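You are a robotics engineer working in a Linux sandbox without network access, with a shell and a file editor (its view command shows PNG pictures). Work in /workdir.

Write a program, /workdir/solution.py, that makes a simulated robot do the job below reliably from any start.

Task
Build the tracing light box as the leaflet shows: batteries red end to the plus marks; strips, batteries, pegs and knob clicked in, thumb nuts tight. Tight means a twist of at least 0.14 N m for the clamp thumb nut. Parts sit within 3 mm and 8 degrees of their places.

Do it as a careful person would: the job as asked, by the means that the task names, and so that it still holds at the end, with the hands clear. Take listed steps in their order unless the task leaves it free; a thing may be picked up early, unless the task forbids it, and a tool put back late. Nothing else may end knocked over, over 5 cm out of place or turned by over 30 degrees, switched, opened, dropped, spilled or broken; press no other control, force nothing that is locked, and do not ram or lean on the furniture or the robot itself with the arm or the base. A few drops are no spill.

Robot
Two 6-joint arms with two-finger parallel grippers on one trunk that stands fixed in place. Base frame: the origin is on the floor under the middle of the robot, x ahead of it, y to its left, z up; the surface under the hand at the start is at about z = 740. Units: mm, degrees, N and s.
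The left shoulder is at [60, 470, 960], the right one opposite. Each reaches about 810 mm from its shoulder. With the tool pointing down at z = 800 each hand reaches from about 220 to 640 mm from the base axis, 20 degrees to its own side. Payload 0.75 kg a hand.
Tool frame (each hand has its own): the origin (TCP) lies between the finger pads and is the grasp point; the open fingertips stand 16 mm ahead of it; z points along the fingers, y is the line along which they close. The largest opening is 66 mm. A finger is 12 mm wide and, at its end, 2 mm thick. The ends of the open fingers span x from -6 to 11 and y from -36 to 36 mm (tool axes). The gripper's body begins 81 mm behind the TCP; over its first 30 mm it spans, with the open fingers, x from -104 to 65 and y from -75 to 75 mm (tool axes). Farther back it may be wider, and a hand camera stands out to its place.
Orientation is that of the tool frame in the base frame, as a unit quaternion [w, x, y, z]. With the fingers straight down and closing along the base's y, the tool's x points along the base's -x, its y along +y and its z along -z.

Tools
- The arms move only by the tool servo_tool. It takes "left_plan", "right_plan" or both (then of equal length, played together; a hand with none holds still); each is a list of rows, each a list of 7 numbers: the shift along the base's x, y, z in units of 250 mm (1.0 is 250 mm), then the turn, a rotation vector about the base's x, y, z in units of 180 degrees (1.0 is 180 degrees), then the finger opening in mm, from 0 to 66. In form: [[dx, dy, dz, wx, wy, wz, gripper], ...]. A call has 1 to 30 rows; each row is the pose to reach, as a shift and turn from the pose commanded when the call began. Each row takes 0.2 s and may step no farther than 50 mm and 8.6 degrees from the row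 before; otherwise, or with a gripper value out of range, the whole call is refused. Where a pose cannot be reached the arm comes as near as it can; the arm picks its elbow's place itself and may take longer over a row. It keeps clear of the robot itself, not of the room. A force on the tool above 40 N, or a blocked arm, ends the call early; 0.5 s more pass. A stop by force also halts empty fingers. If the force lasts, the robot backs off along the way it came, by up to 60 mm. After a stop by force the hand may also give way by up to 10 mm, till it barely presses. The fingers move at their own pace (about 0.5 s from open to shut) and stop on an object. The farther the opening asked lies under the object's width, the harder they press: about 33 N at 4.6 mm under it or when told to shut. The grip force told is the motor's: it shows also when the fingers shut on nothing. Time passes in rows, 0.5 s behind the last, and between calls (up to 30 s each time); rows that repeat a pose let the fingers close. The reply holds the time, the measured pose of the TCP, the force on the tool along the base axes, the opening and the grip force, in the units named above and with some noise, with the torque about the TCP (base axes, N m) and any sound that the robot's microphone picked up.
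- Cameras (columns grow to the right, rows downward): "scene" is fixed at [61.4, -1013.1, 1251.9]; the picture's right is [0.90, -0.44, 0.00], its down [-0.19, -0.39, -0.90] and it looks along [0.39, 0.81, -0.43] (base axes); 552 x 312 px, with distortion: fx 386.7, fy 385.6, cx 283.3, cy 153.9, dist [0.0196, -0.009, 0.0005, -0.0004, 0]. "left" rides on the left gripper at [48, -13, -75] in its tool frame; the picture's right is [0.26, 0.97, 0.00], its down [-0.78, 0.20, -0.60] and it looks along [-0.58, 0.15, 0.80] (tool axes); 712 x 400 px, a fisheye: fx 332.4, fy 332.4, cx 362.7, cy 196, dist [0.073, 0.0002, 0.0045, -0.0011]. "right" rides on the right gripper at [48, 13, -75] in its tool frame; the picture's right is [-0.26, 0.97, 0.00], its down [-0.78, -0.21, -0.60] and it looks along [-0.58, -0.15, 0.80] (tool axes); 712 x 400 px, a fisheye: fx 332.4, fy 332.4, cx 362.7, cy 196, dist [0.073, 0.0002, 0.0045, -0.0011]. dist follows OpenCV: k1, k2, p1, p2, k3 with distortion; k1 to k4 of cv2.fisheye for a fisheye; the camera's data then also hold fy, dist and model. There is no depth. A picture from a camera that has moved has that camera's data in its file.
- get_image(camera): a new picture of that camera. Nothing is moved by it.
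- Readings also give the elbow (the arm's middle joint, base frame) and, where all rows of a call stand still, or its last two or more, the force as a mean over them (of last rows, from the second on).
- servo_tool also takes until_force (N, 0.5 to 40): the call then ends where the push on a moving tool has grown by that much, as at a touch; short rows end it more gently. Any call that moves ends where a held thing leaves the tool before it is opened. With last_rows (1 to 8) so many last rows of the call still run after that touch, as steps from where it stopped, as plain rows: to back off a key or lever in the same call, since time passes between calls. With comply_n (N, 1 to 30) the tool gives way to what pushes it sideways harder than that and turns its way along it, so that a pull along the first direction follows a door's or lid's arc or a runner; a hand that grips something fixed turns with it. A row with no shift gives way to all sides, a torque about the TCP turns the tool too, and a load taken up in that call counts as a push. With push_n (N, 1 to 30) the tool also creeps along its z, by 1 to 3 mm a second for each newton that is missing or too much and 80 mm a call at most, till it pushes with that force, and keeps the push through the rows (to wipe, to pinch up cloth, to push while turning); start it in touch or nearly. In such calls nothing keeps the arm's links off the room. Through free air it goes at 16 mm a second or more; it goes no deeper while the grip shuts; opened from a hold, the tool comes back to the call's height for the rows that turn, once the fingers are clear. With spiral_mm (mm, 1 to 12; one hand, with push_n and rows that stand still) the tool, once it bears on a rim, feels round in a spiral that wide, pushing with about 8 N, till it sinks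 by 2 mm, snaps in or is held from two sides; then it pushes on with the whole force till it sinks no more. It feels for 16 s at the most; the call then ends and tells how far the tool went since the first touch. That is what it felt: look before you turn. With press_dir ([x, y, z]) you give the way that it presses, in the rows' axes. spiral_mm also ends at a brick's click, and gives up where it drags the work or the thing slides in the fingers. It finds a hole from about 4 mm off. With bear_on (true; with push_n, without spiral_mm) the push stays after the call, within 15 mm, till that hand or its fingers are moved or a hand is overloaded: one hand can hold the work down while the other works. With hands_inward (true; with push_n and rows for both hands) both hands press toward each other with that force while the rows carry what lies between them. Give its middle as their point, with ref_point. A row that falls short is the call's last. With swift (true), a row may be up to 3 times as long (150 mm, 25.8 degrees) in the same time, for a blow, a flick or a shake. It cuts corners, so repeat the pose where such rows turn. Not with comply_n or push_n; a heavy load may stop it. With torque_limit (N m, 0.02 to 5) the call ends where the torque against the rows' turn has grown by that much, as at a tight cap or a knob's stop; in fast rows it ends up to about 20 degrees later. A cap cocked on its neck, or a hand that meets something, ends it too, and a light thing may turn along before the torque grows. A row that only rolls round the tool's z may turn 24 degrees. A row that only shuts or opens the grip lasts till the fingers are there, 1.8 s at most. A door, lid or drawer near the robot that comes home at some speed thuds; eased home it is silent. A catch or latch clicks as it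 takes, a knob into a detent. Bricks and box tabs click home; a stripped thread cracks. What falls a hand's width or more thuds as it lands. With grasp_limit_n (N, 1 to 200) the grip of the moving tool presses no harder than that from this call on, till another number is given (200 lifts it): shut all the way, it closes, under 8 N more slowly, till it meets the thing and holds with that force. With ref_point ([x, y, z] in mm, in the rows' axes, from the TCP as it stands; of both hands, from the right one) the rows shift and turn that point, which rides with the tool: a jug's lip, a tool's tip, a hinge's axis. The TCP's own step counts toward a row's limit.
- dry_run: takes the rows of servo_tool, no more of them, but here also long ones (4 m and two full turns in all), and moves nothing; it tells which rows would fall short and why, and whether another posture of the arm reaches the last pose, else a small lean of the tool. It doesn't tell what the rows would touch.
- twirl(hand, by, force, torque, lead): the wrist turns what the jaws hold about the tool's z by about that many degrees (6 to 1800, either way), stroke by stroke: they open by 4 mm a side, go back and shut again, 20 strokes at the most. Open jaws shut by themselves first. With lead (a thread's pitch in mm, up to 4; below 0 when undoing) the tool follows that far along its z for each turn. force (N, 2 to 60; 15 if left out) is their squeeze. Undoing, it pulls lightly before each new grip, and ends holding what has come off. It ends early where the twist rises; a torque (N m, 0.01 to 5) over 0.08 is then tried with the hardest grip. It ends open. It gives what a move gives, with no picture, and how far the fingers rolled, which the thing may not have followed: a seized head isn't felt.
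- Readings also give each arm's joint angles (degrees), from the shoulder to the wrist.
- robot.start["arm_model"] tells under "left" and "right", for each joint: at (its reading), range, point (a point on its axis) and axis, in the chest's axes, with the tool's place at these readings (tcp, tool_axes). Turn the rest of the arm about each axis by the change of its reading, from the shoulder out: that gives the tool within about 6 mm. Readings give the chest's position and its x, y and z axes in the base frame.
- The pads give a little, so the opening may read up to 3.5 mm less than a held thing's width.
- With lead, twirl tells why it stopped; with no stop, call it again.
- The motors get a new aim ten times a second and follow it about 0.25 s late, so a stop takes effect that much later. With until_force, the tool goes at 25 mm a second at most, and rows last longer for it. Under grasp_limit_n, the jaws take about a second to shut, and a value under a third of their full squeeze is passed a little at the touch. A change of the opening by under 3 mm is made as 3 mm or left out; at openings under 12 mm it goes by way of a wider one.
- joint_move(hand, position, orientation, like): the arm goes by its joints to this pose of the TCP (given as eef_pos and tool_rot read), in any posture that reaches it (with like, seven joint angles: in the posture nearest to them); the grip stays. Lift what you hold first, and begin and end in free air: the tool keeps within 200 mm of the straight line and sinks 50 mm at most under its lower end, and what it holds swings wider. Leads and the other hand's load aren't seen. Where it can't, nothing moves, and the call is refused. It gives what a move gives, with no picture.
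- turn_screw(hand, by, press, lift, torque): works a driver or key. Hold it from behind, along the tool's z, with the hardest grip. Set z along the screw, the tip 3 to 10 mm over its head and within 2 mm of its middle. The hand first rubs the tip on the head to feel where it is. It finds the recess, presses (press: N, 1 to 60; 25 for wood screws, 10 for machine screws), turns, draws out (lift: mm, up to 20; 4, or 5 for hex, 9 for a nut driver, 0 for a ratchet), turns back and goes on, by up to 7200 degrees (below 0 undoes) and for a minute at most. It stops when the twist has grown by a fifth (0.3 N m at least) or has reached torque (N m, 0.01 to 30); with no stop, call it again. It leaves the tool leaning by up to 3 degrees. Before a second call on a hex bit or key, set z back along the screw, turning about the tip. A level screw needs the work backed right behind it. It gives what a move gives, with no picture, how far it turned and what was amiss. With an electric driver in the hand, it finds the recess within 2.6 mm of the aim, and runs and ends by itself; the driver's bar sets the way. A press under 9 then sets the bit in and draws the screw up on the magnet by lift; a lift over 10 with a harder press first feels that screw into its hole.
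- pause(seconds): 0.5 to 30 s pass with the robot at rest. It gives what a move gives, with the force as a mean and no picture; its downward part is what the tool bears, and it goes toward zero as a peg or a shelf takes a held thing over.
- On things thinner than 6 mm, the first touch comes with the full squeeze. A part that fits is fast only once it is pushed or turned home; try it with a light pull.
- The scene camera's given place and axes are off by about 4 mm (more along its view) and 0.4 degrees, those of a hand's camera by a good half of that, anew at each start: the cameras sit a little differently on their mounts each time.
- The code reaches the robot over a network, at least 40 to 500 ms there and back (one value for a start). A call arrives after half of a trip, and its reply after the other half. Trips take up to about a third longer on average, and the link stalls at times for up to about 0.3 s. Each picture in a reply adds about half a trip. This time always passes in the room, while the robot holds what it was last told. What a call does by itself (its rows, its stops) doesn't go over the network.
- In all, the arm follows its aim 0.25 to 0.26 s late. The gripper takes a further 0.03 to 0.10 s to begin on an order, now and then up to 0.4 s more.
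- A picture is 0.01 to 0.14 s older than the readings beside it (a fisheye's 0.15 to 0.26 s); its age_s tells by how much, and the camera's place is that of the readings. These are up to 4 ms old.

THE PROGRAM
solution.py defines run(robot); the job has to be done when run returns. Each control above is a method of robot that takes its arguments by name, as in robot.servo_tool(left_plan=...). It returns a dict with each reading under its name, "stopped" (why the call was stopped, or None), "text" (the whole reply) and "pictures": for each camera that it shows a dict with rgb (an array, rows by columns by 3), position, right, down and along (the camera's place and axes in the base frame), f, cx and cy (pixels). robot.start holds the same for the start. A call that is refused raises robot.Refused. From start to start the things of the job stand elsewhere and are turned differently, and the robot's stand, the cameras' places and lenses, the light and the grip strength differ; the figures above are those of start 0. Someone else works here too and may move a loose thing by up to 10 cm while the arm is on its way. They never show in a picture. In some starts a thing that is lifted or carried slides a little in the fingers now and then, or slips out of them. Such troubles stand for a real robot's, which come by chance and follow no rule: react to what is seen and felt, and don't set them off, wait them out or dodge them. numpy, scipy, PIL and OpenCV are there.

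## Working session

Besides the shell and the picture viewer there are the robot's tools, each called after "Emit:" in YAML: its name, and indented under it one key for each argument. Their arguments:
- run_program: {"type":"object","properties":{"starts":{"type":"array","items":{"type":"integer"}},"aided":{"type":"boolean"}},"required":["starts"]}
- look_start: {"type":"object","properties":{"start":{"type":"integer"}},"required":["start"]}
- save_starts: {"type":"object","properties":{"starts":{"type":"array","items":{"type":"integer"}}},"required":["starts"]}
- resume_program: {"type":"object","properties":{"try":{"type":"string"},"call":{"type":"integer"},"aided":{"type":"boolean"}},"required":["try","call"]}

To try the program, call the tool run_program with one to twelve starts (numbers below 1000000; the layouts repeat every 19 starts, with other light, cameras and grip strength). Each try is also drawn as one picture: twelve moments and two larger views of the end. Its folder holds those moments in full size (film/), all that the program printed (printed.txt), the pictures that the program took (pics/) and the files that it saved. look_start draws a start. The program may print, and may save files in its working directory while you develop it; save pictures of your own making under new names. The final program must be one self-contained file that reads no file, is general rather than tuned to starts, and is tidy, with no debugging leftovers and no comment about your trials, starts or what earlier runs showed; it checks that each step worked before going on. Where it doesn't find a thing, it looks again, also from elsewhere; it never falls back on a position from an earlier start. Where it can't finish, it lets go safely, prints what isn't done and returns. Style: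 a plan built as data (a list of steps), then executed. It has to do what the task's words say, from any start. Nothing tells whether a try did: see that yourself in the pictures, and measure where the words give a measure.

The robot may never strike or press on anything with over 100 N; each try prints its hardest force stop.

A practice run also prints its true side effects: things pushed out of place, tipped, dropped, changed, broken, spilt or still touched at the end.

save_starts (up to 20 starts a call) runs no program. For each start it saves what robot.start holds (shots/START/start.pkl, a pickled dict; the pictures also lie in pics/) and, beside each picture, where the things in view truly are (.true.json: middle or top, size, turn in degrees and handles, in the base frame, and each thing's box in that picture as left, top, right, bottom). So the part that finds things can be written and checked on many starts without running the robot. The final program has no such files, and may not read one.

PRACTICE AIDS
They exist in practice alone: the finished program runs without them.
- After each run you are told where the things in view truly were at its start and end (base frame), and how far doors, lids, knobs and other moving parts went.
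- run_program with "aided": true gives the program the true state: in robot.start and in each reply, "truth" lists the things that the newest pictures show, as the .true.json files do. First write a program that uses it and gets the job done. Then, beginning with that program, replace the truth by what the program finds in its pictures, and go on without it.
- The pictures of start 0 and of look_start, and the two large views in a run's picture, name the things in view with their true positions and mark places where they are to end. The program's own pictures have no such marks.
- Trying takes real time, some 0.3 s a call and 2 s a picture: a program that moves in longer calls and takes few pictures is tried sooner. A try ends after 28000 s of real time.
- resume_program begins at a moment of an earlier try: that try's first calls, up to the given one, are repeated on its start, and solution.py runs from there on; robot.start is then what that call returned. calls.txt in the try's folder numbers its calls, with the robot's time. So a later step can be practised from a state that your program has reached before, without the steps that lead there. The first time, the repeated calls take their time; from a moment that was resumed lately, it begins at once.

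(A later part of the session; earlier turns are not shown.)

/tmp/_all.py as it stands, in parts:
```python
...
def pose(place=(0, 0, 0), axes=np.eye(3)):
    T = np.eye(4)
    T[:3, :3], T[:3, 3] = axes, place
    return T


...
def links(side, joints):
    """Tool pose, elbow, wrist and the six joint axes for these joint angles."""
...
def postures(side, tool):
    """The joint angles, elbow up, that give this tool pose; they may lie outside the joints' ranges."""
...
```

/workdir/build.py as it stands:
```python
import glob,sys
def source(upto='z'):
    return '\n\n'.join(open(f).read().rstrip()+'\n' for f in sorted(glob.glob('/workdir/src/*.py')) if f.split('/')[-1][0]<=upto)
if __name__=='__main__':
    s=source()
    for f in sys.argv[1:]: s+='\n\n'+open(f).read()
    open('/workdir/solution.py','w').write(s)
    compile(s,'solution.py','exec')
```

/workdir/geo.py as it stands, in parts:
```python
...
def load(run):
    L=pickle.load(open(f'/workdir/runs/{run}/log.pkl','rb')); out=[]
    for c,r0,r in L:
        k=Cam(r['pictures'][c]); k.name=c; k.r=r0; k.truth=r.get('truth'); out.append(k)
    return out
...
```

```bash
cd /workdir; cat boxfit.py; cat P.json; cat ex.py; cat grid.py; cat zoom.py; cat solution.py; ls runs runs/*
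```

```text
from lib import *
import geo,json,os
from types import SimpleNamespace as NS
P0=dict(gx=-60,gy=8,mx0=-225,mx1=105,my0=-417,my1=323,bz=9,by0=-176,H=31,wx=80,wi=60,wy=90,wj=80,
 pitch=30,ci=6.5,co=9,cx0=37,cx1=49,ce=52,cz=20,cez=20,cb=44,cbz=12,
 hx=-26,hp=30,hy=-136,bw=4,bl=27,bez=13,ki=7.5,ko=10,ky=18,kw=3,kz=24,py=-171,pl=4,pw=1,
 nx=-60,ny=-136,nr=8,nz=15,sr=3,sz=28,sx=70,sy=80,stz=52,ei=27,eo=29,ew=6,ez=30,
 fg=.5,fw=6,fl=14,fz=8,rx=-180,ry=-2,rw=10,rl=80,rz=12,rh=3.5,rp=60,
 ux=-168,ux2=-90,uy=-249,uy2=-349,udx=10,udy=19,us=2,uz=5,tx0=-180,tx1=-120,ty=223,tdy=58,tl=14,tw=4,tz=8,qx=0,qy=223,qdy=58,ql=45,qw=4,qz=8)
if os.path.exists('P.json'): P0.update(json.load(open('P.json')))
def model(P):
    p=NS(**P); S=[block((p.mx0,p.mx1),(p.my0,p.my1),(-2,0),'mat'),block((-p.wx,p.wx),(p.by0,p.wy),(0,p.bz),'wood'),block((-p.wi,p.wi),(-p.wj,p.wj),(p.bz-1,p.bz+.3),'white')]
    S.append(block((p.mx0,p.mx1),(p.my0,p.my1),(-9,-2),'wood'))
    for s in(-1,1):
        S+=[block((s*p.wi,s*p.wx),(-p.wy,p.wy),(p.bz,p.H),'wood'),block((-p.wi,p.wi),(s*p.wj,s*p.wy),(p.bz,p.H),'wood')]
        for k in range(-2,3):
            y=k*p.pitch
            S+=[block((s*p.cx1,s*p.ce),span(y,2*p.co),(p.bz,p.cez),'black'),block((s*p.cb,s*p.cx1),span(y,2*p.ci),(p.bz,p.cbz),'black')]
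            S+=[block((s*p.cx0,s*p.cx1),(y+t*p.ci,y+t*p.co),(p.bz,p.cz),'black') for t in(-1,1)]
        S+=[rod(s*p.sx,t*p.sy,(p.H,p.stz),3,'steel') for t in(-1,1)]
        for y,t in((p.by0,-1),(p.wy,1)):
            x=s*(p.wx+p.fg);y=y+t*p.fg
            S+=[block((x,x+s*p.fw),(y-t*p.fl,y+t*p.fw),(0,p.fz),'wood'),block((x,x-s*p.fl),(y,y+t*p.fw),(0,p.fz),'wood')]
    for k in range(4):
        x=p.hx+k*p.hp
        S+=[block(span(x,2*p.bw),span(p.hy,2*p.bl),(p.bz,p.bez),'black'),block(span(x,2*p.pl),span(p.py,2*p.pw),(p.bz,p.bz+.2),'red'),block(span(x,2*p.pw),span(p.py,2*p.pl),(p.bz,p.bz+.2),'red')]
        for s in(-1,1):
            S+=[block(span(x,2*p.ew),(p.hy+s*p.ei,p.hy+s*p.eo),(p.bz,p.ez),'steel')]
            S+=[block((x+t*p.ki,x+t*p.ko),span(p.hy+s*p.ky,2*p.kw),(p.bz,p.kz),'black') for t in(-1,1)]
    S+=[rod(p.nx,p.ny,(p.bz,p.nz),p.nr,'alloy'),rod(p.nx,p.ny,(p.nz,p.sz),p.sr,'steel')]
    S+=[block(span(p.rx,2*p.rw),span(p.ry,2*p.rl),(0,p.rz),'wood')]+[rod(p.rx,p.ry+k*p.rp,(p.rz-.5,p.rz+.05),p.rh,'hole') for k in(-1,0,1)]
    S+=[block(span(x+a*p.udx,2*p.us),span(y+b*p.udy,2*p.us),(0,p.uz),'wood') for x in(p.ux,p.ux2) for y in(p.uy,p.uy2) for a in(-1,1) for b in(-1,1)]
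    for s in(-1,1):
        S+=[block(span(x,2*p.tl),span(p.ty+s*p.tdy,2*p.tw),(0,p.tz),'wood') for x in(p.tx0,p.tx1)]
        S+=[block(span(p.qx,2*p.ql),span(p.qy+s*p.qdy,2*p.qw),(0,p.qz),'wood')]
    return S
def lines(P):
    a=[(x,y,0,0,1,0) for x in P['gx']+50*np.arange(-3,4) for y in np.arange(-405,312,2.)]+[(x,y,0,1,0,0) for y in P['gy']+50*np.arange(-8,7) for x in np.arange(-215,95,2.)]
    a=np.array(a,float); return a[:,:3],a[:,3:]
mt=dict(right=moved(camera_mount('right'),np.array([-2.2,2.1,1.4,0,0,.2])),left=moved(camera_mount('left'),np.array([-.5,-.45,1.24,0,0,0])))
B=pose((505,-58,749))
def getpics():
    C=pickle.load(open('C0.pkl','rb')); pics={}
    for i,c in enumerate(C):
        if c.fit and i not in(52,53,61,47):
            p=oldpic(c); p.pose=inv(B)@p.pose; p.free=finger_mask(p,mt[c.name],c.r[c.name+'_opening']); pics[i]=p
    return pics
bar=Shape([block((-10,10),(-90,90),(8,16),'black')]); others=[(bar,pose((-120,223,0))),(bar,pose((-180,223,0)))]
if __name__=='__main__':
    pics=getpics(); names=[k for k in P0 if k not in('gx','gy')]+['gx','gy']; P=dict(P0); I=np.eye(4)
    for reach in (10,7,5,4,3,3):
        sh=Shape(model(P)); ln=lines(P); ds=[]
        for k in names:
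            s2=model({**P,k:P[k]+.01}); ds.append((np.array([s[1] for s in s2])-sh.middle,np.array([s[2] for s in s2])-sh.half))
        Hs=np.zeros((len(names),)*2);g=np.zeros(len(names))
        for i,p in pics.items():
            f=fit_body([(p,others)],sh,I,np.diag([1,1,1,.3,.3,.3])**2*(9 if reach==10 else 1),(max(reach-2,3),),ln,0); p.pose=inv(f.pose)@p.pose; p.match=f.match
            e=Edges(p,[(sh,I)]+others,0,reach,ln); Jc=e.slopes(I); 
            Jp=np.stack([((p.project(e.local+.01*a)-e.pixels)*e.normal).sum(1)/.01 for a in np.eye(3)],1)
            J=np.stack([(Jp*(dm[e.solid]+e.scaled*dh[e.solid])).sum(1)/.01*~e.line for dm,dh in ds],1)
            J[e.line,-2]=Jp[e.line,0];J[e.line,-1]=Jp[e.line,1]
            sc=max(reach/2.5,.8); like=e.quality*np.exp(-.5*(e.offset/sc)**2); sha=like/(like.sum(1,keepdims=True)+.15); w=sha.sum(1); r=(sha*e.offset).sum(1)/(w+1e-9)
            A=Jc.T@(Jc*w[:,None])+np.eye(6)*.5;Bm=Jc.T@(J*w[:,None]); Hs+=J.T@(J*w[:,None])-Bm.T@np.linalg.solve(A,Bm); g+=J.T@(w*r)-Bm.T@np.linalg.solve(A,Jc.T@(w*r))
        d=np.linalg.solve(Hs+np.eye(len(names))*3,g); sd=np.sqrt(np.diag(np.linalg.inv(Hs+np.eye(len(names))*.01)))
        for k,v in zip(names,d): P[k]+=v*1.2
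        print(reach,np.mean([p.match for p in pics.values()]),np.abs(d).max())
    print(' '.join(f'{k}={P[k]:.1f}'+('?' if s>.15 else '') for k,s in zip(names,sd)))
    json.dump(P,open('P.json','w')); pickle.dump({i:p.pose for i,p in pics.items()},open('poses.pkl','wb'))
    sh=Shape(model(P),.5)
    tile([wire(pics[i],[(sh,I)]+others,2,c,[0]) for i,c in((13,(60,0,480,250)),(21,(200,0,620,250)),(25,(60,0,480,250)),(40,(100,0,520,250)),(2,(60,0,480,250)),(55,(200,100,620,350)))],2)
{"gx": -60.33080672907821, "gy": 9.706858961404864, "mx0": -224.62798600368922, "mx1": 104.36505757145854, "my0": -409.90016817823147, "my1": 327.18976643738534, "bz": 9.89609477262405, "by0": -174.71334613912967, "H": 29.3228338611881, "wx": 79.78897790760531, "wi": 60.09817184562676, "wy": 89.73255419370888, "wj": 82.0239045642975, "pitch": 29.00227467456479, "ci": 6.976848967472434, "co": 9.299109905703471, "cx0": 38.02520368661683, "cx1": 48.90857022185762, "ce": 52.88989081159653, "cz": 17.7758898736955, "cez": 18.597433284623786, "cb": 44.09381156471548, "cbz": 9.166196469456661, "hx": -25.81818007305335, "hp": 30.00057264710654, "hy": -134.85272236553084, "bw": 3.927350385945448, "bl": 26.993835503815582, "bez": 13.36956565189877, "ki": 7.566242972074676, "ko": 10.251637012308558, "ky": 18.004501612973197, "kw": 2.8112537771930577, "kz": 20.85899424465344, "py": -169.3019896880301, "pl": 3.895826408083715, "pw": 0.9414999053554463, "nx": -58.87983738331145, "ny": -134.87863245777962, "nr": 7.949730705937525, "nz": 15.860364673212242, "sr": 3.0, "sz": 28.0, "sx": 70.0, "sy": 80.0, "stz": 52.0, "ei": 27.0, "eo": 29.0, "ew": 6.0, "ez": 30.0, "fg": 0.8729916799767736, "fw": 5.838208755233792, "fl": 14.034602175297307, "fz": 7.714440865071813, "rx": -184.92053992651358, "ry": -0.028838458552700317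, "rw": 9.92677053944464, "rl": 74.92885746991305, "rz": 8.764444934669914, "rh": 3.372630402876023, "rp": 55.96278121639288, "ux": -169.94475445088977, "ux2": -94.80916063045682, "uy": -244.97735739960717, "uy2": -340.3506644877934, "udx": 9.521803932994402, "udy": 18.091111919674077, "us": 2.212680599597395, "uz": 4.721519453357433, "tx0": -179.96215447336294, "tx1": -120.0675300865219, "ty": 224.97654051219519, "tdy": 60.147433634226545, "tl": 12.646120955328817, "tw": 4.704201933661619, "tz": 7.443285007643856, "qx": 1.9462590687936103, "qy": 224.77591407690846, "qdy": 56.7158841336338, "ql": 41.75044297369397, "qw": 2.038020087584587, "qz": 7.876986678333438}import numpy as np, pickle, time, cv2
from scipy.spatial.transform import Rotation as Rot
def q2R(q): return Rot.from_quat([q[1],q[2],q[3],q[0]]).as_matrix()
def R2q(R):
    q=Rot.from_matrix(R).as_quat(); return [float(q[3]),float(q[0]),float(q[1]),float(q[2])]
DOWN=np.diag([-1.,1,-1])
def Rz(a): return Rot.from_euler('z',a,degrees=True).as_matrix()
def Ry(a): return Rot.from_euler('y',a,degrees=True).as_matrix()
def Rx(a): return Rot.from_euler('x',a,degrees=True).as_matrix()
class X:
    def __init__(s,robot):
        s.robot=robot; s.r=robot.start; s.log=[]; s.g={'left':66,'right':66}
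    def pose(s,h): return np.array(s.r[h+'_eef_pos']),q2R(s.r[h+'_tool_rot'])
    def move(s,h,p,R,g=None,it=2,**kw):
        if g is not None: s.g[h]=g
        for k in range(it):
            p0,R0=s.pose(h); p=np.array(p,float)
            d=p-p0; w=Rot.from_matrix(R@R0.T).as_rotvec()
            n=int(max(2,np.ceil(np.linalg.norm(d)/30),np.ceil(np.degrees(np.linalg.norm(w))/7)))
            rows=[list(d*(i+1)/n/250)+list(w*(i+1)/n/np.pi)+[s.g[h]] for i in range(n)]
            rows+= [rows[-1]]*2
            s.r=s.robot.servo_tool(**{h+'_plan':[[float(v) for v in x] for x in rows[:30]]},**kw)
        p0,R0=s.pose(h)
        print(h,p,'err',(p0-p).round(1),np.degrees(Rot.from_matrix(R0@R.T).as_rotvec()).round(1),s.r['stopped'],[l for l in s.r['text'].split('\n') if 'reach' in l])
    def pic(s,c):
        r=s.robot.get_image(camera=c); s.log.append((c,s.r,r)); return r
    def save(s): pickle.dump(s.log,open('log.pkl','wb'))
SH={'left':np.array([60.,470,960]),'right':np.array([60.,-470,960])}
def reach(h,p,R): return np.linalg.norm(np.array(p)-199.8*R[:,2]-SH[h])
def aim(h,tgt,az,tilt,back,side=25):
    """tool tilted outward by tilt, heading az, target 'back' mm ahead of TCP"""
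    R=Rz(az)@Ry(-tilt)@DOWN
    return np.array(tgt)-back*R[:,2]-side*R[:,0],R
def view(x,h,tgt,az,back,tilt=0,side=10,zmin=815):
    for t in range(tilt,66,3):
        p,R=aim(h,tgt,az,t,back,side)
        p[2]=max(p[2],zmin)
        if reach(h,p,R)<595: break
    else: print('skip',tgt,az); return
    p0,_=x.pose(h)
    x.move(h,p,R,it=1 if np.linalg.norm(p-p0)<200 else 2); x.pic(h)
from geo import *
from scipy.optimize import least_squares
from scipy import ndimage as ni
def ridgepts(c):
    im=c.rgb.astype(np.float32); sm=cv2.GaussianBlur(im,(0,0),1.2)
    r,g,b=sm[...,0],sm[...,1],sm[...,2]
    green=((g>r*1.1+3)&(g>b*1.02)&(g>55)).astype(np.uint8)
    green=cv2.erode(cv2.morphologyEx(green,cv2.MORPH_CLOSE,np.ones((3,3),np.uint8)),np.ones((9,9),np.uint8))>0
    L=np.log(im.sum(2)+30); s=1.3
    xx=ni.gaussian_filter(L,s,order=(0,2));yy=ni.gaussian_filter(L,s,order=(2,0));xy=ni.gaussian_filter(L,s,order=(1,1))
    gx=ni.gaussian_filter(L,s,order=(0,1));gy=ni.gaussian_filter(L,s,order=(1,0))
    lam=(xx+yy)/2-np.sqrt((xx-yy)**2/4+xy*xy); a=0.5*np.arctan2(-2*xy,-(xx-yy)); nx,ny=np.cos(a),np.sin(a)
    t=-(gx*nx+gy*ny)/(lam-1e-9)
    ok=green&(lam<-0.006)&(np.abs(t*nx)<.5)&(np.abs(t*ny)<.5)
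    lab,n=ni.label(ok,np.ones((3,3))); sz=np.bincount(lab.ravel()); ok&=sz[lab]>=8
    v,u=np.nonzero(ok)
    return np.stack([u+(t*nx)[ok],v+(t*ny)[ok]],1),np.stack([nx[ok],ny[ok]],1)
X0,Y0=445,-110
def gridfit(c,R0,t0,nstart=60,seed=0,sr=2.5,st=5):
    uv,n=ridgepts(c)
    if len(uv)<150: return None
    k=np.random.default_rng(seed); idx=k.permutation(len(uv))[:700]; uv,n=uv[idx],n[idx]
    d0=c.ray(uv)@c.R; d1=c.ray(uv+n)@c.R; d2=c.ray(uv+n[:,::-1]*[1,-1])@c.R
    def pl(d,R,t): w=d@R.T; return t[:2]+w[:,:2]*((749-t[2])/np.minimum(w[:,2],-.02))[:,None]
    def res(x,ax=None):
        R=Rot.from_rotvec(np.radians(x[:3])).as_matrix()@R0;t=t0+x[3:]
        P=pl(d0,R,t); N=pl(d1,R,t)-P; T=pl(d2,R,t)-P
        ax=(np.abs(T[:,0])>np.abs(T[:,1])).astype(int); i=np.arange(len(P))
        e=(P[i,ax]-np.array([X0,Y0])[ax]+25)%50-25
        return e/np.maximum(np.abs(N[i,ax]),.1)
    def gn(x,scales):
        for s in scales:
            r=res(x); J=np.stack([(res(x+1e-3*e)-r)/1e-3 for e in np.eye(6)],1); J[np.abs(J).max(1)>500]=0
            w=1/(1+(r/s)**2)**2/s**2; pri=np.diag(1/np.array([3,3,3,8,8,8.])**2)*5
            x=x-np.linalg.solve(J.T@(J*w[:,None])+pri,J.T@(w*r)+pri@x)
        return x,J,w
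    best=[]
    for i in range(nstart):
        x=k.normal(size=6)*[sr,sr,sr,st,st,st]*(i>0)
        x,_,_=gn(x,[20,12,8,5,3,2]); best.append((np.mean(np.exp(-res(x)**2/2))-0.003*np.sum((x/[3,3,3,8,8,8])**2),x))
    x=max(best,key=lambda b:b[0])[1]; x,J,w=gn(x,[2,1,1,.7,.7,.7])
    c.R=Rot.from_rotvec(np.radians(x[:3])).as_matrix()@R0;c.t=t0+x[3:]
    sd=np.sqrt(np.diag(np.linalg.inv(J.T@(J*w[:,None])+1e-6*np.eye(6))))
    r=res(x); return x,np.mean(np.abs(r)<1),np.median(np.abs(r)),sd
if __name__=='__main__':
    C=load('005_start0')+load('004_start0')
    for i,c in enumerate(C):
        o=gridfit(c,c.R0,c.t0,25); c.fit=o
        if o: print(i,c.name[0],o[0].round(1),'in %.2f med %.2f'%o[1:3],o[3].max().round(2),np.round(c.r[c.name+'_joint angles']).astype(int)[[0,1,3,4,5,6]])
    pickle.dump(C,open('C0.pkl','wb'))
from lib import *
def zoom(p,P,size=30,n=240,up=Z,text='',bodies=None,ticks=True):
    P=np.array(P,float); eye=p.pose[:3,3]; d=unit(P-eye); r=unit(np.cross(d,up if abs(d@up)<.985 else X)); u=np.cross(r,d)
    g=(np.arange(n)-n/2+.5)/n*size; Q=P+g[None,:,None]*r-g[:,None,None]*u
    uv=p.project(Q).astype(np.float32); im=cv2.remap(p.rgb,uv[...,0],uv[...,1],cv2.INTER_LANCZOS4)
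    if bodies:
        sc=Scene(bodies)
        for s,T in bodies:
            so,uu,t=s.edges(apply(inv(T),eye)); W=apply(T,s.points(so,uu)); W=W[np.linalg.norm(np.cross(W-P,d),axis=1)<size]
            if not len(W): continue
            W=W[sc.cast(eye,unit(W-eye))[0]>np.linalg.norm(W-eye,axis=1)-.6]-eye; W=W*(norm(P-eye)/(W@d))[:,None]
            for a,b in zip(W@r,-W@u):
                if max(abs(a),abs(b))<size/2-.3: cv2.circle(im,(int(a/size*n+n/2),int(b/size*n+n/2)),1 if n>=300 else 0,(255,0,255),-1)
    if ticks:
        for k in range(-int(size/10),int(size/10)+1):
            x=int(n/2+k*5*n/size); cv2.line(im,(x,n-4),(x,n),(0,0,255)); cv2.line(im,(0,x),(4,x),(0,0,255))
    cv2.putText(im,f'{text} el{np.degrees(np.arcsin(-d[2])):.0f} az{heading(d):.0f}',(3,12),0,.4,(255,0,0),1)
    return im
def nearest(pics,P,k):
    P=np.array(P,float); c=[(norm(p.pose[:3,3]-P),i) for i,p in pics.items() if p.shows(p.project(P+5*np.r_[np.eye(3),-np.eye(3)])).all()]
    return [i for _,i in sorted(c)[:k]]
import sys; sys.path.insert(0,'/workdir')
from ex import *
def run(robot):
    x=X(robot)
    x.move('left',[300,350,1000],DOWN)
    x.move('right',[560,-250,960],Ry(-45)@DOWN)
    for g in (66,50,35,20,10,0):
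        x.move('right',[560,-250,960],Ry(-45)@DOWN,g=g,it=1); x.r=robot.pause(seconds=1); x.pic('right')
    x.move('right',[400,-60,1000],Rz(90)@Ry(-20)@DOWN,g=66); 
    x.move('left',[400,200,1000],Rz(-90)@Ry(-50)@DOWN,g=66); x.pic('left')
    x.move('right',[400,-40,900],Rz(90)@DOWN,g=66); x.pic('left')
    x.move('left',[400,130,920],Rz(-90)@Ry(-55)@DOWN,g=66); x.pic('left')
    x.move('right',[400,-40,900],Rz(45)@DOWN,g=66); x.pic('left')
    x.move('right',[400,-40,900],Rz(0)@DOWN,g=66); x.pic('left')
    x.move('right',[400,-40,900],Rz(0)@DOWN,g=15); x.pic('left')
    x.move('right',[400,-40,900],Rz(-45)@DOWN,g=15); x.pic('left')
    x.move('right',[400,-40,900],Rz(-90)@DOWN,g=15); x.pic('left')
    x.move('right',[400,-40,900],Rz(0)@DOWN,g=15)
    x.move('right',[400,-40,900],Rz(90)@DOWN,g=15); x.pic('left')
    x.save()
runs:
002_start1
003_start0
004_start0
005_start0
006_start0

runs/002_start1:
pics

runs/003_start0:
calls.txt
film
film.png
log.pkl
pics
printed.txt
solution.py

runs/004_start0:
calls.txt
film
film.png
log.pkl
pics
printed.txt
solution.py

runs/005_start0:
calls.txt
film
film.png
log.pkl
pics
printed.txt
solution.py

runs/006_start0:
calls.txt
film
film.png
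log.pkl
pics
printed.txt
solution.py
```

View /workdir/start0/pics/000_scene.png

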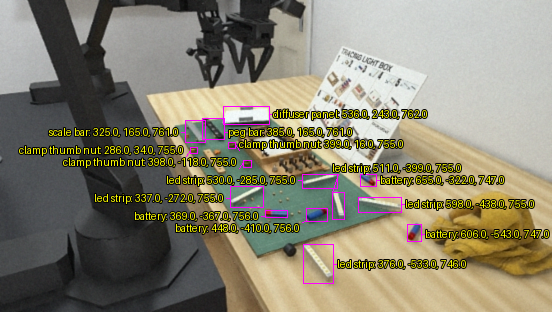

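View /workdir/start0/pics/000_left.png

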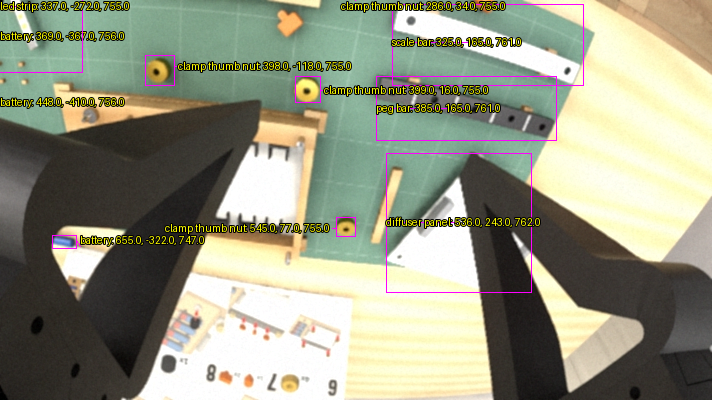

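View /workdir/start0/pics/000_right.png

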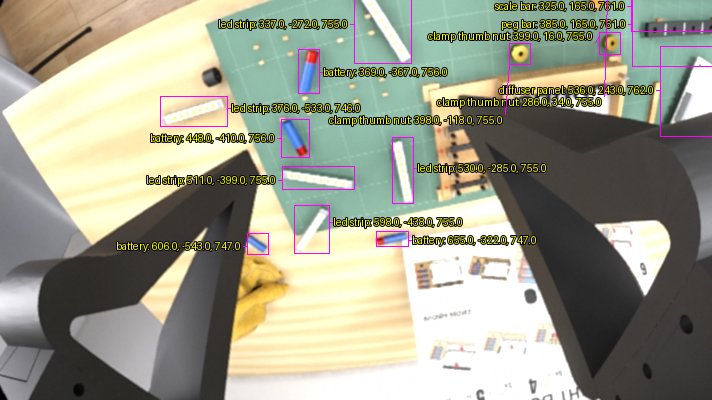

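```bash
cd /workdir; mkdir -p dev; cat > dev/id1.py <<'EOF'
import pickle
def quat(T):
    q=Rotation.from_matrix(T[:3,:3]).as_quat(); return [float(v) for v in np.roll(q,1)]
def read(r,h): return pose(r[h+'_eef_pos'],Rotation.from_quat(np.roll(r[h+'_tool_rot'],-1)).as_matrix())
def run(robot):
    log=[]
    for h,T in (('right',pose((450,-250,880),rot(Z,20)@DOWN)),('right',pose((560,-60,860),rot(Z,20)@rot(Y,-25)@DOWN)),('right',pose((330,-450,860),rot(Z,-40)@DOWN)),('left',pose((480,250,900),rot(Z,-10)@DOWN))):
        if h=='left': robot.joint_move(hand='right',position=[340,-308,1000],orientation=quat(pose(axes=DOWN)))
        else:
            if not log: robot.joint_move(hand='left',position=[300,350,1000],orientation=quat(pose(axes=DOWN)))
        q0=postures(h,T)[0]
        r=robot.joint_move(hand=h,position=[float(v) for v in T[:3,3]],orientation=quat(T),like=[float(v) for v in np.insert(q0,2,0)])
        cmd=T; log.append((h,'jm',q0,r))
        def go(qs,tag):
            nonlocal cmd
            rows=[[float(v) for v in np.r_[gap(cmd,links(h,q)[0])/([250]*3+[180]*3),66]] for q in qs]
            r=robot.servo_tool(**{h+'_plan':rows}); cmd=links(h,qs[-1])[0]; log.append((h,tag,qs[-1],r))
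        sg=np.array([1,1,-1,1,1,1])
        for a in list(np.arange(.25,2.1,.25))+list(np.arange(1.75,-2.1,-.25))+list(np.arange(-1.75,.1,.25)):
            go([q0+a*sg],'step')
        for k in range(3): log.append((h,'pause',q0,robot.pause(seconds=3)))
        go([q0+a*sg for a in np.repeat([1.2,-1,.8,-.6,.4,-.2,0],2)],'dither')
        go([q0+a*sg for a in np.repeat([-1.2,1,-.8,.6,-.4,.2,0],2)],'dither')
    pickle.dump(log,open('log.pkl','wb'))
    print(r['text'])
EOF
python build.py dev/id1.py
```

```text
(no output)
```

Emit:
run_program:
  starts: [0]

```text
start 0: the program ran to its end; ended at 198 s after 154 calls; force stops 0; side effects: none; picture: runs/007_start0/film.png
truly, at the start (base frame, mm): diffuser panel middle [536.0, 243.0, 762.0], turned -112.0 degrees; peg bar middle [385.0, 165.0, 761.0], turned -90.0 degrees; scale bar middle [325.0, 165.0, 761.0], turned -90.0 degrees; battery middle [655.0, -322.0, 747.0], turned -88.0 degrees; battery middle [606.0, -543.0, 747.0], turned -150.0 degrees; battery middle [448.0, -410.0, 756.0], turned 8.0 degrees; battery middle [369.0, -367.0, 756.0], turned 151.0 degrees; led strip middle [530.0, -285.0, 755.0], turned -90.0 degrees; led strip middle [337.0, -272.0, 755.0], turned -70.0 degrees; led strip middle [511.0, -399.0, 755.0], turned 155.0 degrees; led strip middle [598.0, -438.0, 755.0], turned -135.0 degrees; led strip middle [376.0, -533.0, 746.0], turned 178.0 degrees; clamp thumb nut middle [286.0, 34.0, 755.0], turned 92.0 degrees; clamp thumb nut middle [545.0, 77.0, 755.0], turned -93.0 degrees; clamp thumb nut middle [399.0, 16.0, 755.0], turned -85.0 degrees; clamp thumb nut middle [398.0, -118.0, 755.0], turned 130.0 degrees
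truly, at the end (base frame, mm): diffuser panel middle [536.0, 243.0, 762.0], turned -112.0 degrees; peg bar middle [385.0, 165.0, 761.0], turned -90.0 degrees; scale bar middle [325.0, 165.0, 761.0], turned -90.0 degrees; battery middle [655.0, -322.0, 747.0], turned -88.0 degrees; battery middle [606.0, -543.0, 747.0], turned -150.0 degrees; battery middle [448.0, -410.0, 756.0], turned 8.0 degrees; battery middle [369.0, -367.0, 756.0], turned 151.0 degrees; led strip middle [530.0, -285.0, 755.0], turned -90.0 degrees; led strip middle [337.0, -272.0, 755.0], turned -70.0 degrees; led strip middle [511.0, -399.0, 755.0], turned 155.0 degrees; led strip middle [598.0, -438.0, 755.0], turned -135.0 degrees; led strip middle [376.0, -533.0, 746.0], turned 178.0 degrees; clamp thumb nut middle [286.0, 34.0, 755.0], turned 92.0 degrees; clamp thumb nut middle [545.0, 77.0, 755.0], turned -93.0 degrees; clamp thumb nut middle [399.0, 16.0, 755.0], turned -85.0 degrees; clamp thumb nut middle [398.0, -118.0, 755.0], turned 130.0 degrees
time: 150.9
left_eef_pos: [475.2, 255.3, 891.4]
left_tool_rot: [-0.013, 0.082, 0.997, 0.005]
left_contact_force: [-9.9, 3.5, 0.1]
left_ft_torque: [0.04, 0.13, 0.1]
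left_opening: 65.9
left_gripper_force: 0.0
left_joint angles: [27.3, 27.8, 0.0, 83.1, 0.0, 70.7, 17.9]
left_elbow: [231.0, 382.0, 1198.1]
right_eef_pos: [337.5, -311.6, 988.9]
right_tool_rot: [-0.014, 0.004, 1.0, -0.01]
right_contact_force: [0.8, -0.8, -5.4]
right_ft_torque: [0.08, -0.06, -0.08]
right_opening: 65.9
right_gripper_force: 0.0
right_joint angles: [29.9, -4.5, 0.0, 109.0, -0.2, 77.4, 30.4]
right_elbow: [91.1, -451.9, 1263.9]
chest position: [0.1, -0.0, 959.8]
chest axes: [[1.0, 0.0, 0.0], [0.0, 1.0, 0.0], [0.0, 0.0, 1.0]]
```

```bash
cd /workdir; cat > dev/an1.py <<'EOF'
from lib import *
log=pickle.load(open('runs/007_start0/log.pkl','rb'))
for n,(h,tag,q,r) in enumerate(log):
    j=np.delete(r[h+'_joint angles'],2)
    if tag=='jm': q0=q; print(h,q0)
    if n<76 or tag!='step' or n%38 in(8,24): print(tag[:4],'%5.2f'%(q-q0)[0],(j-q).round(1),r[h+'_contact_force'],r[h+'_ft_torque'],r['time'])
EOF
PYTHONPATH=. python dev/an1.py
```

```text
Traceback (most recent call last):
  File "/workdir/dev/an1.py", line 1, in <module>
    from lib import *
  File "/workdir/lib.py", line 4, in <module>
    exec(compile(build.source(),'/tmp/_all.py','exec'))
    ~~~~^^^^^^^^^^^^^^^^^^^^^^^^^^^^^^^^^^^^^^^^^^^^^^^
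  File "/tmp/_all.py", line 4, in <module>
    import cv2
ModuleNotFoundError: No module named 'cv2'
```

```bash
cd /workdir; printf '#!/bin/sh\nPYTHONPATH=$PYTHONPATH:/workdir:/workdir/dev exec python "$@"\n' > py; chmod +x py; ./py dev/an1.py
```

```text
right [29.43 24.17 91.4   0.   64.42  9.43]
jm  0.00 [ 0.4  0.4  1.  -0.1  0.4  0.3] [-9.5, -3.6, 0.7] [-0.04, 0.05, -0.07] 3.6
step  0.25 [ 0.1  0.3  1.1 -0.4 -0.1 -0.1] [-8.3, -4.3, 1.6] [-0.07, 0.05, 0.07] 4.5
step  0.50 [-0.1  0.5  1.  -0.4 -0.1  0.2] [-6.2, -4.8, 0.7] [-0.09, 0.03, 0.08] 5.5
step  0.75 [-0.3  0.5  1.  -0.4 -0.2  0. ] [-8.6, -5.4, 0.4] [-0.05, -0.06, 0.12] 6.4
step  1.00 [-0.4  0.6  0.7 -0.1  0.2 -0.1] [-8.0, -5.5, 0.4] [-0.02, -0.08, 0.06] 7.3
step  1.25 [-0.3  0.5  0.9 -0.2 -0.2 -0.2] [-6.2, -5.5, 0.9] [-0.09, 0.0, 0.14] 8.2
step  1.50 [-0.3  0.5  1.  -0.1 -0.1 -0.3] [-9.0, -5.1, -0.4] [0.01, -0.09, 0.05] 9.1
step  1.75 [-0.3  0.6  0.9 -0.2 -0.1 -0.3] [-9.2, -6.7, -0.7] [-0.01, -0.1, 0.1] 9.9
step  2.00 [-0.1  0.3  1.2 -0.5 -0.3 -0.1] [-7.1, -4.9, 0.7] [-0.11, 0.04, 0.09] 10.8
step  1.75 [ 0.1  0.6  0.8 -0.2 -0.1  0.2] [-7.1, -3.0, 0.0] [-0.03, -0.02, 0.0] 11.7
step  1.50 [0.4 0.9 0.6 0.  0.1 0.2] [-3.4, -1.2, 0.2] [0.0, 0.1, -0.08] 12.6
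step  1.25 [0.2 1.2 0.3 0.1 0.1 0.2] [0.0, 0.5, 0.0] [0.13, -0.06, -0.11] 13.5
step  1.00 [ 0.3  1.3  0.4  0.1 -0.2  0.2] [8.1, 5.7, -1.8] [0.02, 0.11, -0.05] 14.3
step  0.75 [0.2 1.6 0.2 0.2 0.  0.2] [5.3, 4.0, -2.9] [0.08, -0.03, -0.12] 15.2
step  0.50 [0.3 1.7 0.1 0.1 0.1 0.5] [10.7, 6.1, -1.9] [-0.02, 0.12, -0.1] 16.1
step  0.25 [ 0.4  1.8 -0.1 -0.   0.2  0.1] [9.1, 6.4, -2.5] [-0.01, 0.08, -0.13] 17.0
step  0.00 [ 0.3  2.  -0.2  0.2  0.5 -0. ] [7.8, 4.1, -2.5] [-0.01, 0.06, -0.13] 17.9
step -0.25 [ 0.3  1.7  0.1  0.4  0.  -0.1] [9.9, 6.0, -2.1] [-0.03, 0.11, -0.14] 18.8
step -0.50 [ 0.3  1.8 -0.   0.2  0.2  0.1] [10.0, 6.1, -2.0] [-0.03, 0.12, -0.14] 19.6
step -0.75 [ 0.5  2.  -0.3  0.2  0.4  0.2] [9.0, 5.1, -3.0] [-0.01, 0.08, -0.12] 20.5
step -1.00 [ 0.4  1.9 -0.2  0.   0.5  0.3] [8.5, 6.7, -1.5] [-0.03, 0.09, -0.12] 21.4
step -1.25 [ 0.3  1.7  0.2  0.2 -0.1  0.2] [9.9, 6.7, -2.1] [0.0, 0.11, -0.12] 22.3
step -1.50 [ 0.4  1.7 -0.   0.2  0.1  0.3] [9.8, 6.3, -2.2] [0.0, 0.12, -0.1] 23.2
step -1.75 [ 0.4  1.7  0.2  0.1 -0.1  0.4] [9.0, 6.5, -2.3] [0.02, 0.09, -0.09] 24.0
step -2.00 [0.3 1.6 0.2 0.1 0.1 0.4] [9.6, 5.5, -2.2] [0.0, 0.08, -0.14] 24.9
step -1.75 [ 0.   1.4  0.4 -0.1 -0.3  0.1] [7.9, 4.4, -1.4] [-0.02, 0.0, -0.03] 25.8
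step -1.50 [-0.2  1.1  0.7  0.1 -0.2 -0.1] [-0.5, -1.1, -2.4] [0.02, -0.11, 0.02] 26.7
step -1.25 [-0.3  0.9  0.7 -0.1  0.1 -0.2] [-3.9, -3.3, -0.7] [-0.06, 0.03, 0.13] 27.7
step -1.00 [-0.2  0.6  0.9 -0.2 -0.  -0.1] [-7.4, -5.6, -0.3] [-0.03, -0.1, 0.15] 28.8
step -0.75 [-0.2  0.5  0.8 -0.4 -0.1  0. ] [-7.9, -6.0, 0.9] [-0.1, 0.03, 0.09] 29.6
step -0.50 [-0.4  0.6  0.7 -0.1  0.2 -0.2] [-6.9, -5.4, 0.2] [-0.02, -0.01, 0.09] 30.5
step -0.25 [-0.3  0.5  0.9 -0.2  0.  -0.1] [-8.3, -5.7, 0.9] [-0.03, -0.1, 0.11] 31.4
step  0.00 [-0.2  0.3  1.  -0.5 -0.1 -0. ] [-4.5, -4.3, 0.3] [-0.07, 0.1, 0.08] 32.3
paus  0.00 [-0.1  0.4  0.9 -0.5 -0.1 -0. ] [-6.2, -3.9, 0.4] [-0.07, 0.06, 0.12] 36.0
paus  0.00 [-0.1  0.7  0.6  0.   0.4 -0. ] [-9.0, -6.0, 0.0] [-0.03, -0.12, -0.06] 39.6
paus  0.00 [-0.1  0.7  0.5  0.   0.4 -0. ] [-7.5, -3.3, 0.9] [0.02, -0.11, -0.07] 43.3
dith  0.00 [ 0.2  1.2  0.2  0.1  0.1 -0.1] [4.1, 2.8, -0.7] [0.0, 0.13, -0.03] 46.8
dith  0.00 [-0.   1.3  0.4  0.1 -0.  -0. ] [3.6, 2.7, -1.6] [0.02, -0.08, 0.04] 50.3
right [ 42.18  51.99  48.91 -11.06  56.24  26.48]
jm  0.00 [-0.2  0.6  1.1  0.5  0.4 -0.3] [-11.0, -10.8, 0.6] [-0.03, 0.04, 0.07] 52.0
step  0.25 [-0.3  0.4  1.2 -0.1 -0.2 -0.3] [-11.4, -10.3, 0.8] [0.04, -0.08, 0.11] 52.9
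step  0.50 [-0.5  0.5  1.3  0.1 -0.1 -0.3] [-13.1, -12.2, 0.4] [-0.03, -0.11, 0.12] 53.8
step  0.75 [-0.2  0.6  1.3 -0.2 -0.4 -0. ] [-6.7, -6.5, 1.4] [-0.06, 0.11, 0.03] 54.6
step  1.00 [-0.5  0.7  1.1 -0.  -0.2 -0.3] [-13.4, -13.7, 0.7] [0.03, -0.12, 0.11] 55.5
step  1.25 [-0.4  0.9  0.6  0.1  0.1 -0.3] [-12.5, -11.7, 0.9] [-0.04, -0.1, 0.14] 56.4
step  1.50 [-0.3  0.6  1.  -0.1 -0.4  0. ] [-1.5, -2.4, 2.4] [-0.08, 0.12, 0.02] 57.3
step  1.75 [-0.3  0.6  1.  -0.3  0.  -0. ] [-11.2, -11.6, 1.5] [0.04, -0.15, 0.12] 58.2
step  2.00 [-0.3  0.6  1.2 -0.1  0.1 -0.1] [-13.5, -14.3, 1.5] [0.04, -0.12, 0.11] 59.1
step  1.75 [-0.   0.9  0.7  0.1 -0.1  0.1] [2.8, 3.0, 1.8] [0.0, 0.13, -0.12] 60.0
step  1.50 [ 0.2  1.1  0.5  0.3  0.1 -0.1] [-1.8, -1.3, 0.7] [0.08, -0.11, -0.07] 60.8
step  1.25 [ 0.3  1.4  0.3  0.4  0.3 -0. ] [6.0, 7.6, 0.8] [0.0, 0.15, -0.11] 61.7
step  1.00 [0.4 1.6 0.1 0.1 0.6 0. ] [-1.9, -1.1, 0.0] [0.06, 0.04, -0.1] 62.6
step  0.75 [ 0.2  1.9 -0.2  0.3  0.5 -0.1] [6.6, 6.1, 0.1] [-0.01, -0.04, -0.09] 63.5
step  0.50 [ 0.4  2.  -0.1  0.1  0.3  0. ] [11.9, 11.1, -0.8] [-0.07, 0.1, -0.12] 64.3
step  0.25 [ 0.3  2.3 -0.1  0.3  0.4 -0. ] [10.6, 10.9, -3.3] [0.01, -0.03, -0.04] 65.2
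step  0.00 [ 0.3  2.5 -0.   0.3  0.2  0.1] [15.0, 14.4, -2.1] [0.01, 0.1, -0.09] 66.1
step -0.25 [0.3 2.5 0.  0.3 0.2 0.1] [11.0, 11.3, -2.9] [0.01, 0.11, -0.1] 67.0
step -0.50 [0.3 2.3 0.2 0.5 0.2 0.1] [14.3, 15.3, -2.9] [0.0, 0.16, -0.11] 67.9
step -0.75 [0.2 2.4 0.1 0.3 0.2 0.1] [10.6, 9.3, -3.4] [0.13, 0.0, -0.08] 69.0
step -1.00 [ 0.3  2.5 -0.   0.3  0.5  0.2] [14.4, 13.5, -2.7] [-0.02, 0.14, -0.11] 69.9
step -1.25 [0.3 2.4 0.1 0.3 0.3 0.3] [15.7, 14.4, -3.1] [0.01, 0.12, -0.14] 70.7
step -1.50 [0.3 2.3 0.2 0.3 0.4 0.2] [8.6, 8.0, -4.0] [0.14, -0.02, -0.07] 71.7
step -1.75 [ 0.4  2.6 -0.1  0.3  0.7  0.2] [9.3, 7.9, -3.6] [0.0, 0.06, -0.11] 72.6
step -2.00 [ 0.4  2.2  0.4  0.1 -0.   0.3] [14.0, 12.7, -3.3] [-0.02, 0.1, -0.04] 73.5
step -1.75 [ 0.2  1.9  0.7 -0.2  0.1  0.1] [-0.8, -1.3, -2.5] [0.04, -0.1, -0.04] 74.4
step -1.50 [-0.1  1.6  0.9  0.2  0.2 -0.2] [-4.9, -4.2, -3.1] [0.01, -0.05, -0.01] 75.3
step -1.25 [-0.3  1.4  1.   0.2  0.  -0.2] [-6.8, -6.6, -1.7] [-0.01, -0.11, 0.03] 76.2
step -1.00 [-0.4  1.1  1.1  0.2 -0.2 -0.5] [-3.1, -4.0, -0.1] [-0.08, 0.13, 0.06] 77.1
step -0.75 [-0.3  0.9  1.2  0.  -0.3 -0.3] [-8.8, -8.5, 0.5] [-0.03, -0.07, 0.11] 78.0
step -0.50 [-0.3  0.6  1.1 -0.2  0.1 -0.2] [-9.1, -9.3, 0.6] [0.04, -0.05, 0.09] 78.9
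step -0.25 [-0.4  0.7  0.9  0.   0.4 -0.3] [-13.4, -11.9, 0.7] [0.01, -0.13, 0.1] 79.8
step  0.00 [-0.2  0.5  1.2 -0.3  0.1 -0.1] [-8.6, -9.2, 1.3] [-0.11, 0.13, 0.04] 80.6
paus  0.00 [-0.1  0.5  1.1 -0.3  0.1 -0.1] [-7.7, -7.0, 2.1] [-0.07, 0.08, 0.04] 84.3
paus  0.00 [-0.1  0.8  0.7 -0.3  0.4 -0.1] [-12.7, -12.2, 0.2] [0.05, -0.11, 0.1] 88.0
paus  0.00 [-0.1  0.9  0.6 -0.3  0.4 -0.1] [-9.9, -9.9, 1.8] [0.05, -0.08, 0.09] 91.7
dith  0.00 [ 0.   1.6  0.4  0.2  0.5 -0.4] [-4.0, -4.6, -1.0] [0.07, 0.0, 0.01] 95.2
dith  0.00 [0.1 1.2 0.4 0.3 0.6 0. ] [-4.1, -3.7, -0.9] [0.07, 0.01, -0.07] 98.6
right [  4.24  -2.   134.35   0.    47.65  44.24]
jm  0.00 [ 0.3  1.1 -0.1  0.  -0.  -0.5] [6.1, 1.4, -2.4] [-0.07, 0.08, 0.07] 101.2
step  2.00 [-0.2  0.3  0.8 -0.2 -0.1  0.1] [-6.6, -2.1, -0.1] [0.0, -0.1, 0.13] 108.2
step -2.00 [ 0.3  1.  -0.1  0.2  0.4 -0. ] [7.4, 1.9, -2.1] [0.02, -0.01, -0.09] 122.6
paus  0.00 [-0.4  0.2  0.8  0.1 -0.  -0.3] [-4.0, -2.2, 1.0] [-0.03, -0.02, 0.12] 133.4
paus  0.00 [-0.4  0.2  0.7  0.1 -0.  -0.3] [-3.9, -1.6, 0.1] [-0.04, -0.02, 0.1] 137.1
paus  0.00 [-0.3  0.2  0.7  0.1 -0.  -0.3] [-4.0, -1.5, 0.7] [0.0, -0.02, 0.11] 140.7
dith  0.00 [ 0.2  0.6  0.5 -0.1 -0.   0.1] [-3.5, -0.7, -1.4] [0.07, -0.08, 0.02] 144.2
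dith  0.00 [-0.   0.6  0.1 -0.2  0.5  0.1] [-1.9, -0.5, -1.2] [-0.01, -0.1, 0.09] 147.7
left [27.65 27.41 81.88 -0.   70.71 17.65]
jm  0.00 [-0.3  0.4  1.2  0.  -0.   0.3] [-9.9, 3.5, 0.1] [0.04, 0.13, 0.1] 150.9
step  2.00 [-0.3  0.1  1.4 -0.1 -0.4 -0.1] [-8.9, 5.9, 0.7] [0.01, -0.12, -0.15] 157.9
step -2.00 [ 0.2  2.1 -0.3  0.5  0.4  0.2] [10.8, -5.1, -1.6] [-0.03, 0.01, 0.11] 172.3
paus  0.00 [-0.1  0.5  1.  -0.3 -0.2  0.1] [-8.0, 4.2, 0.3] [0.08, 0.02, -0.11] 183.2
paus  0.00 [-0.   0.5  0.9 -0.3 -0.2  0.1] [-5.3, 3.9, 0.1] [0.11, -0.02, -0.13] 186.8
paus  0.00 [-0.   0.5  0.8 -0.3 -0.2  0.1] [-4.9, 3.1, 0.8] [0.09, -0.04, -0.11] 190.5
dith  0.00 [ 0.2  1.6  0.5  0.1 -0.   0.2] [4.8, -2.6, -2.8] [-0.03, 0.03, 0.01] 194.0
dith  0.00 [-0.1  1.3  0.7  0.2  0.2 -0. ] [-4.1, 2.6, -2.8] [0.01, -0.12, -0.01] 197.5
```

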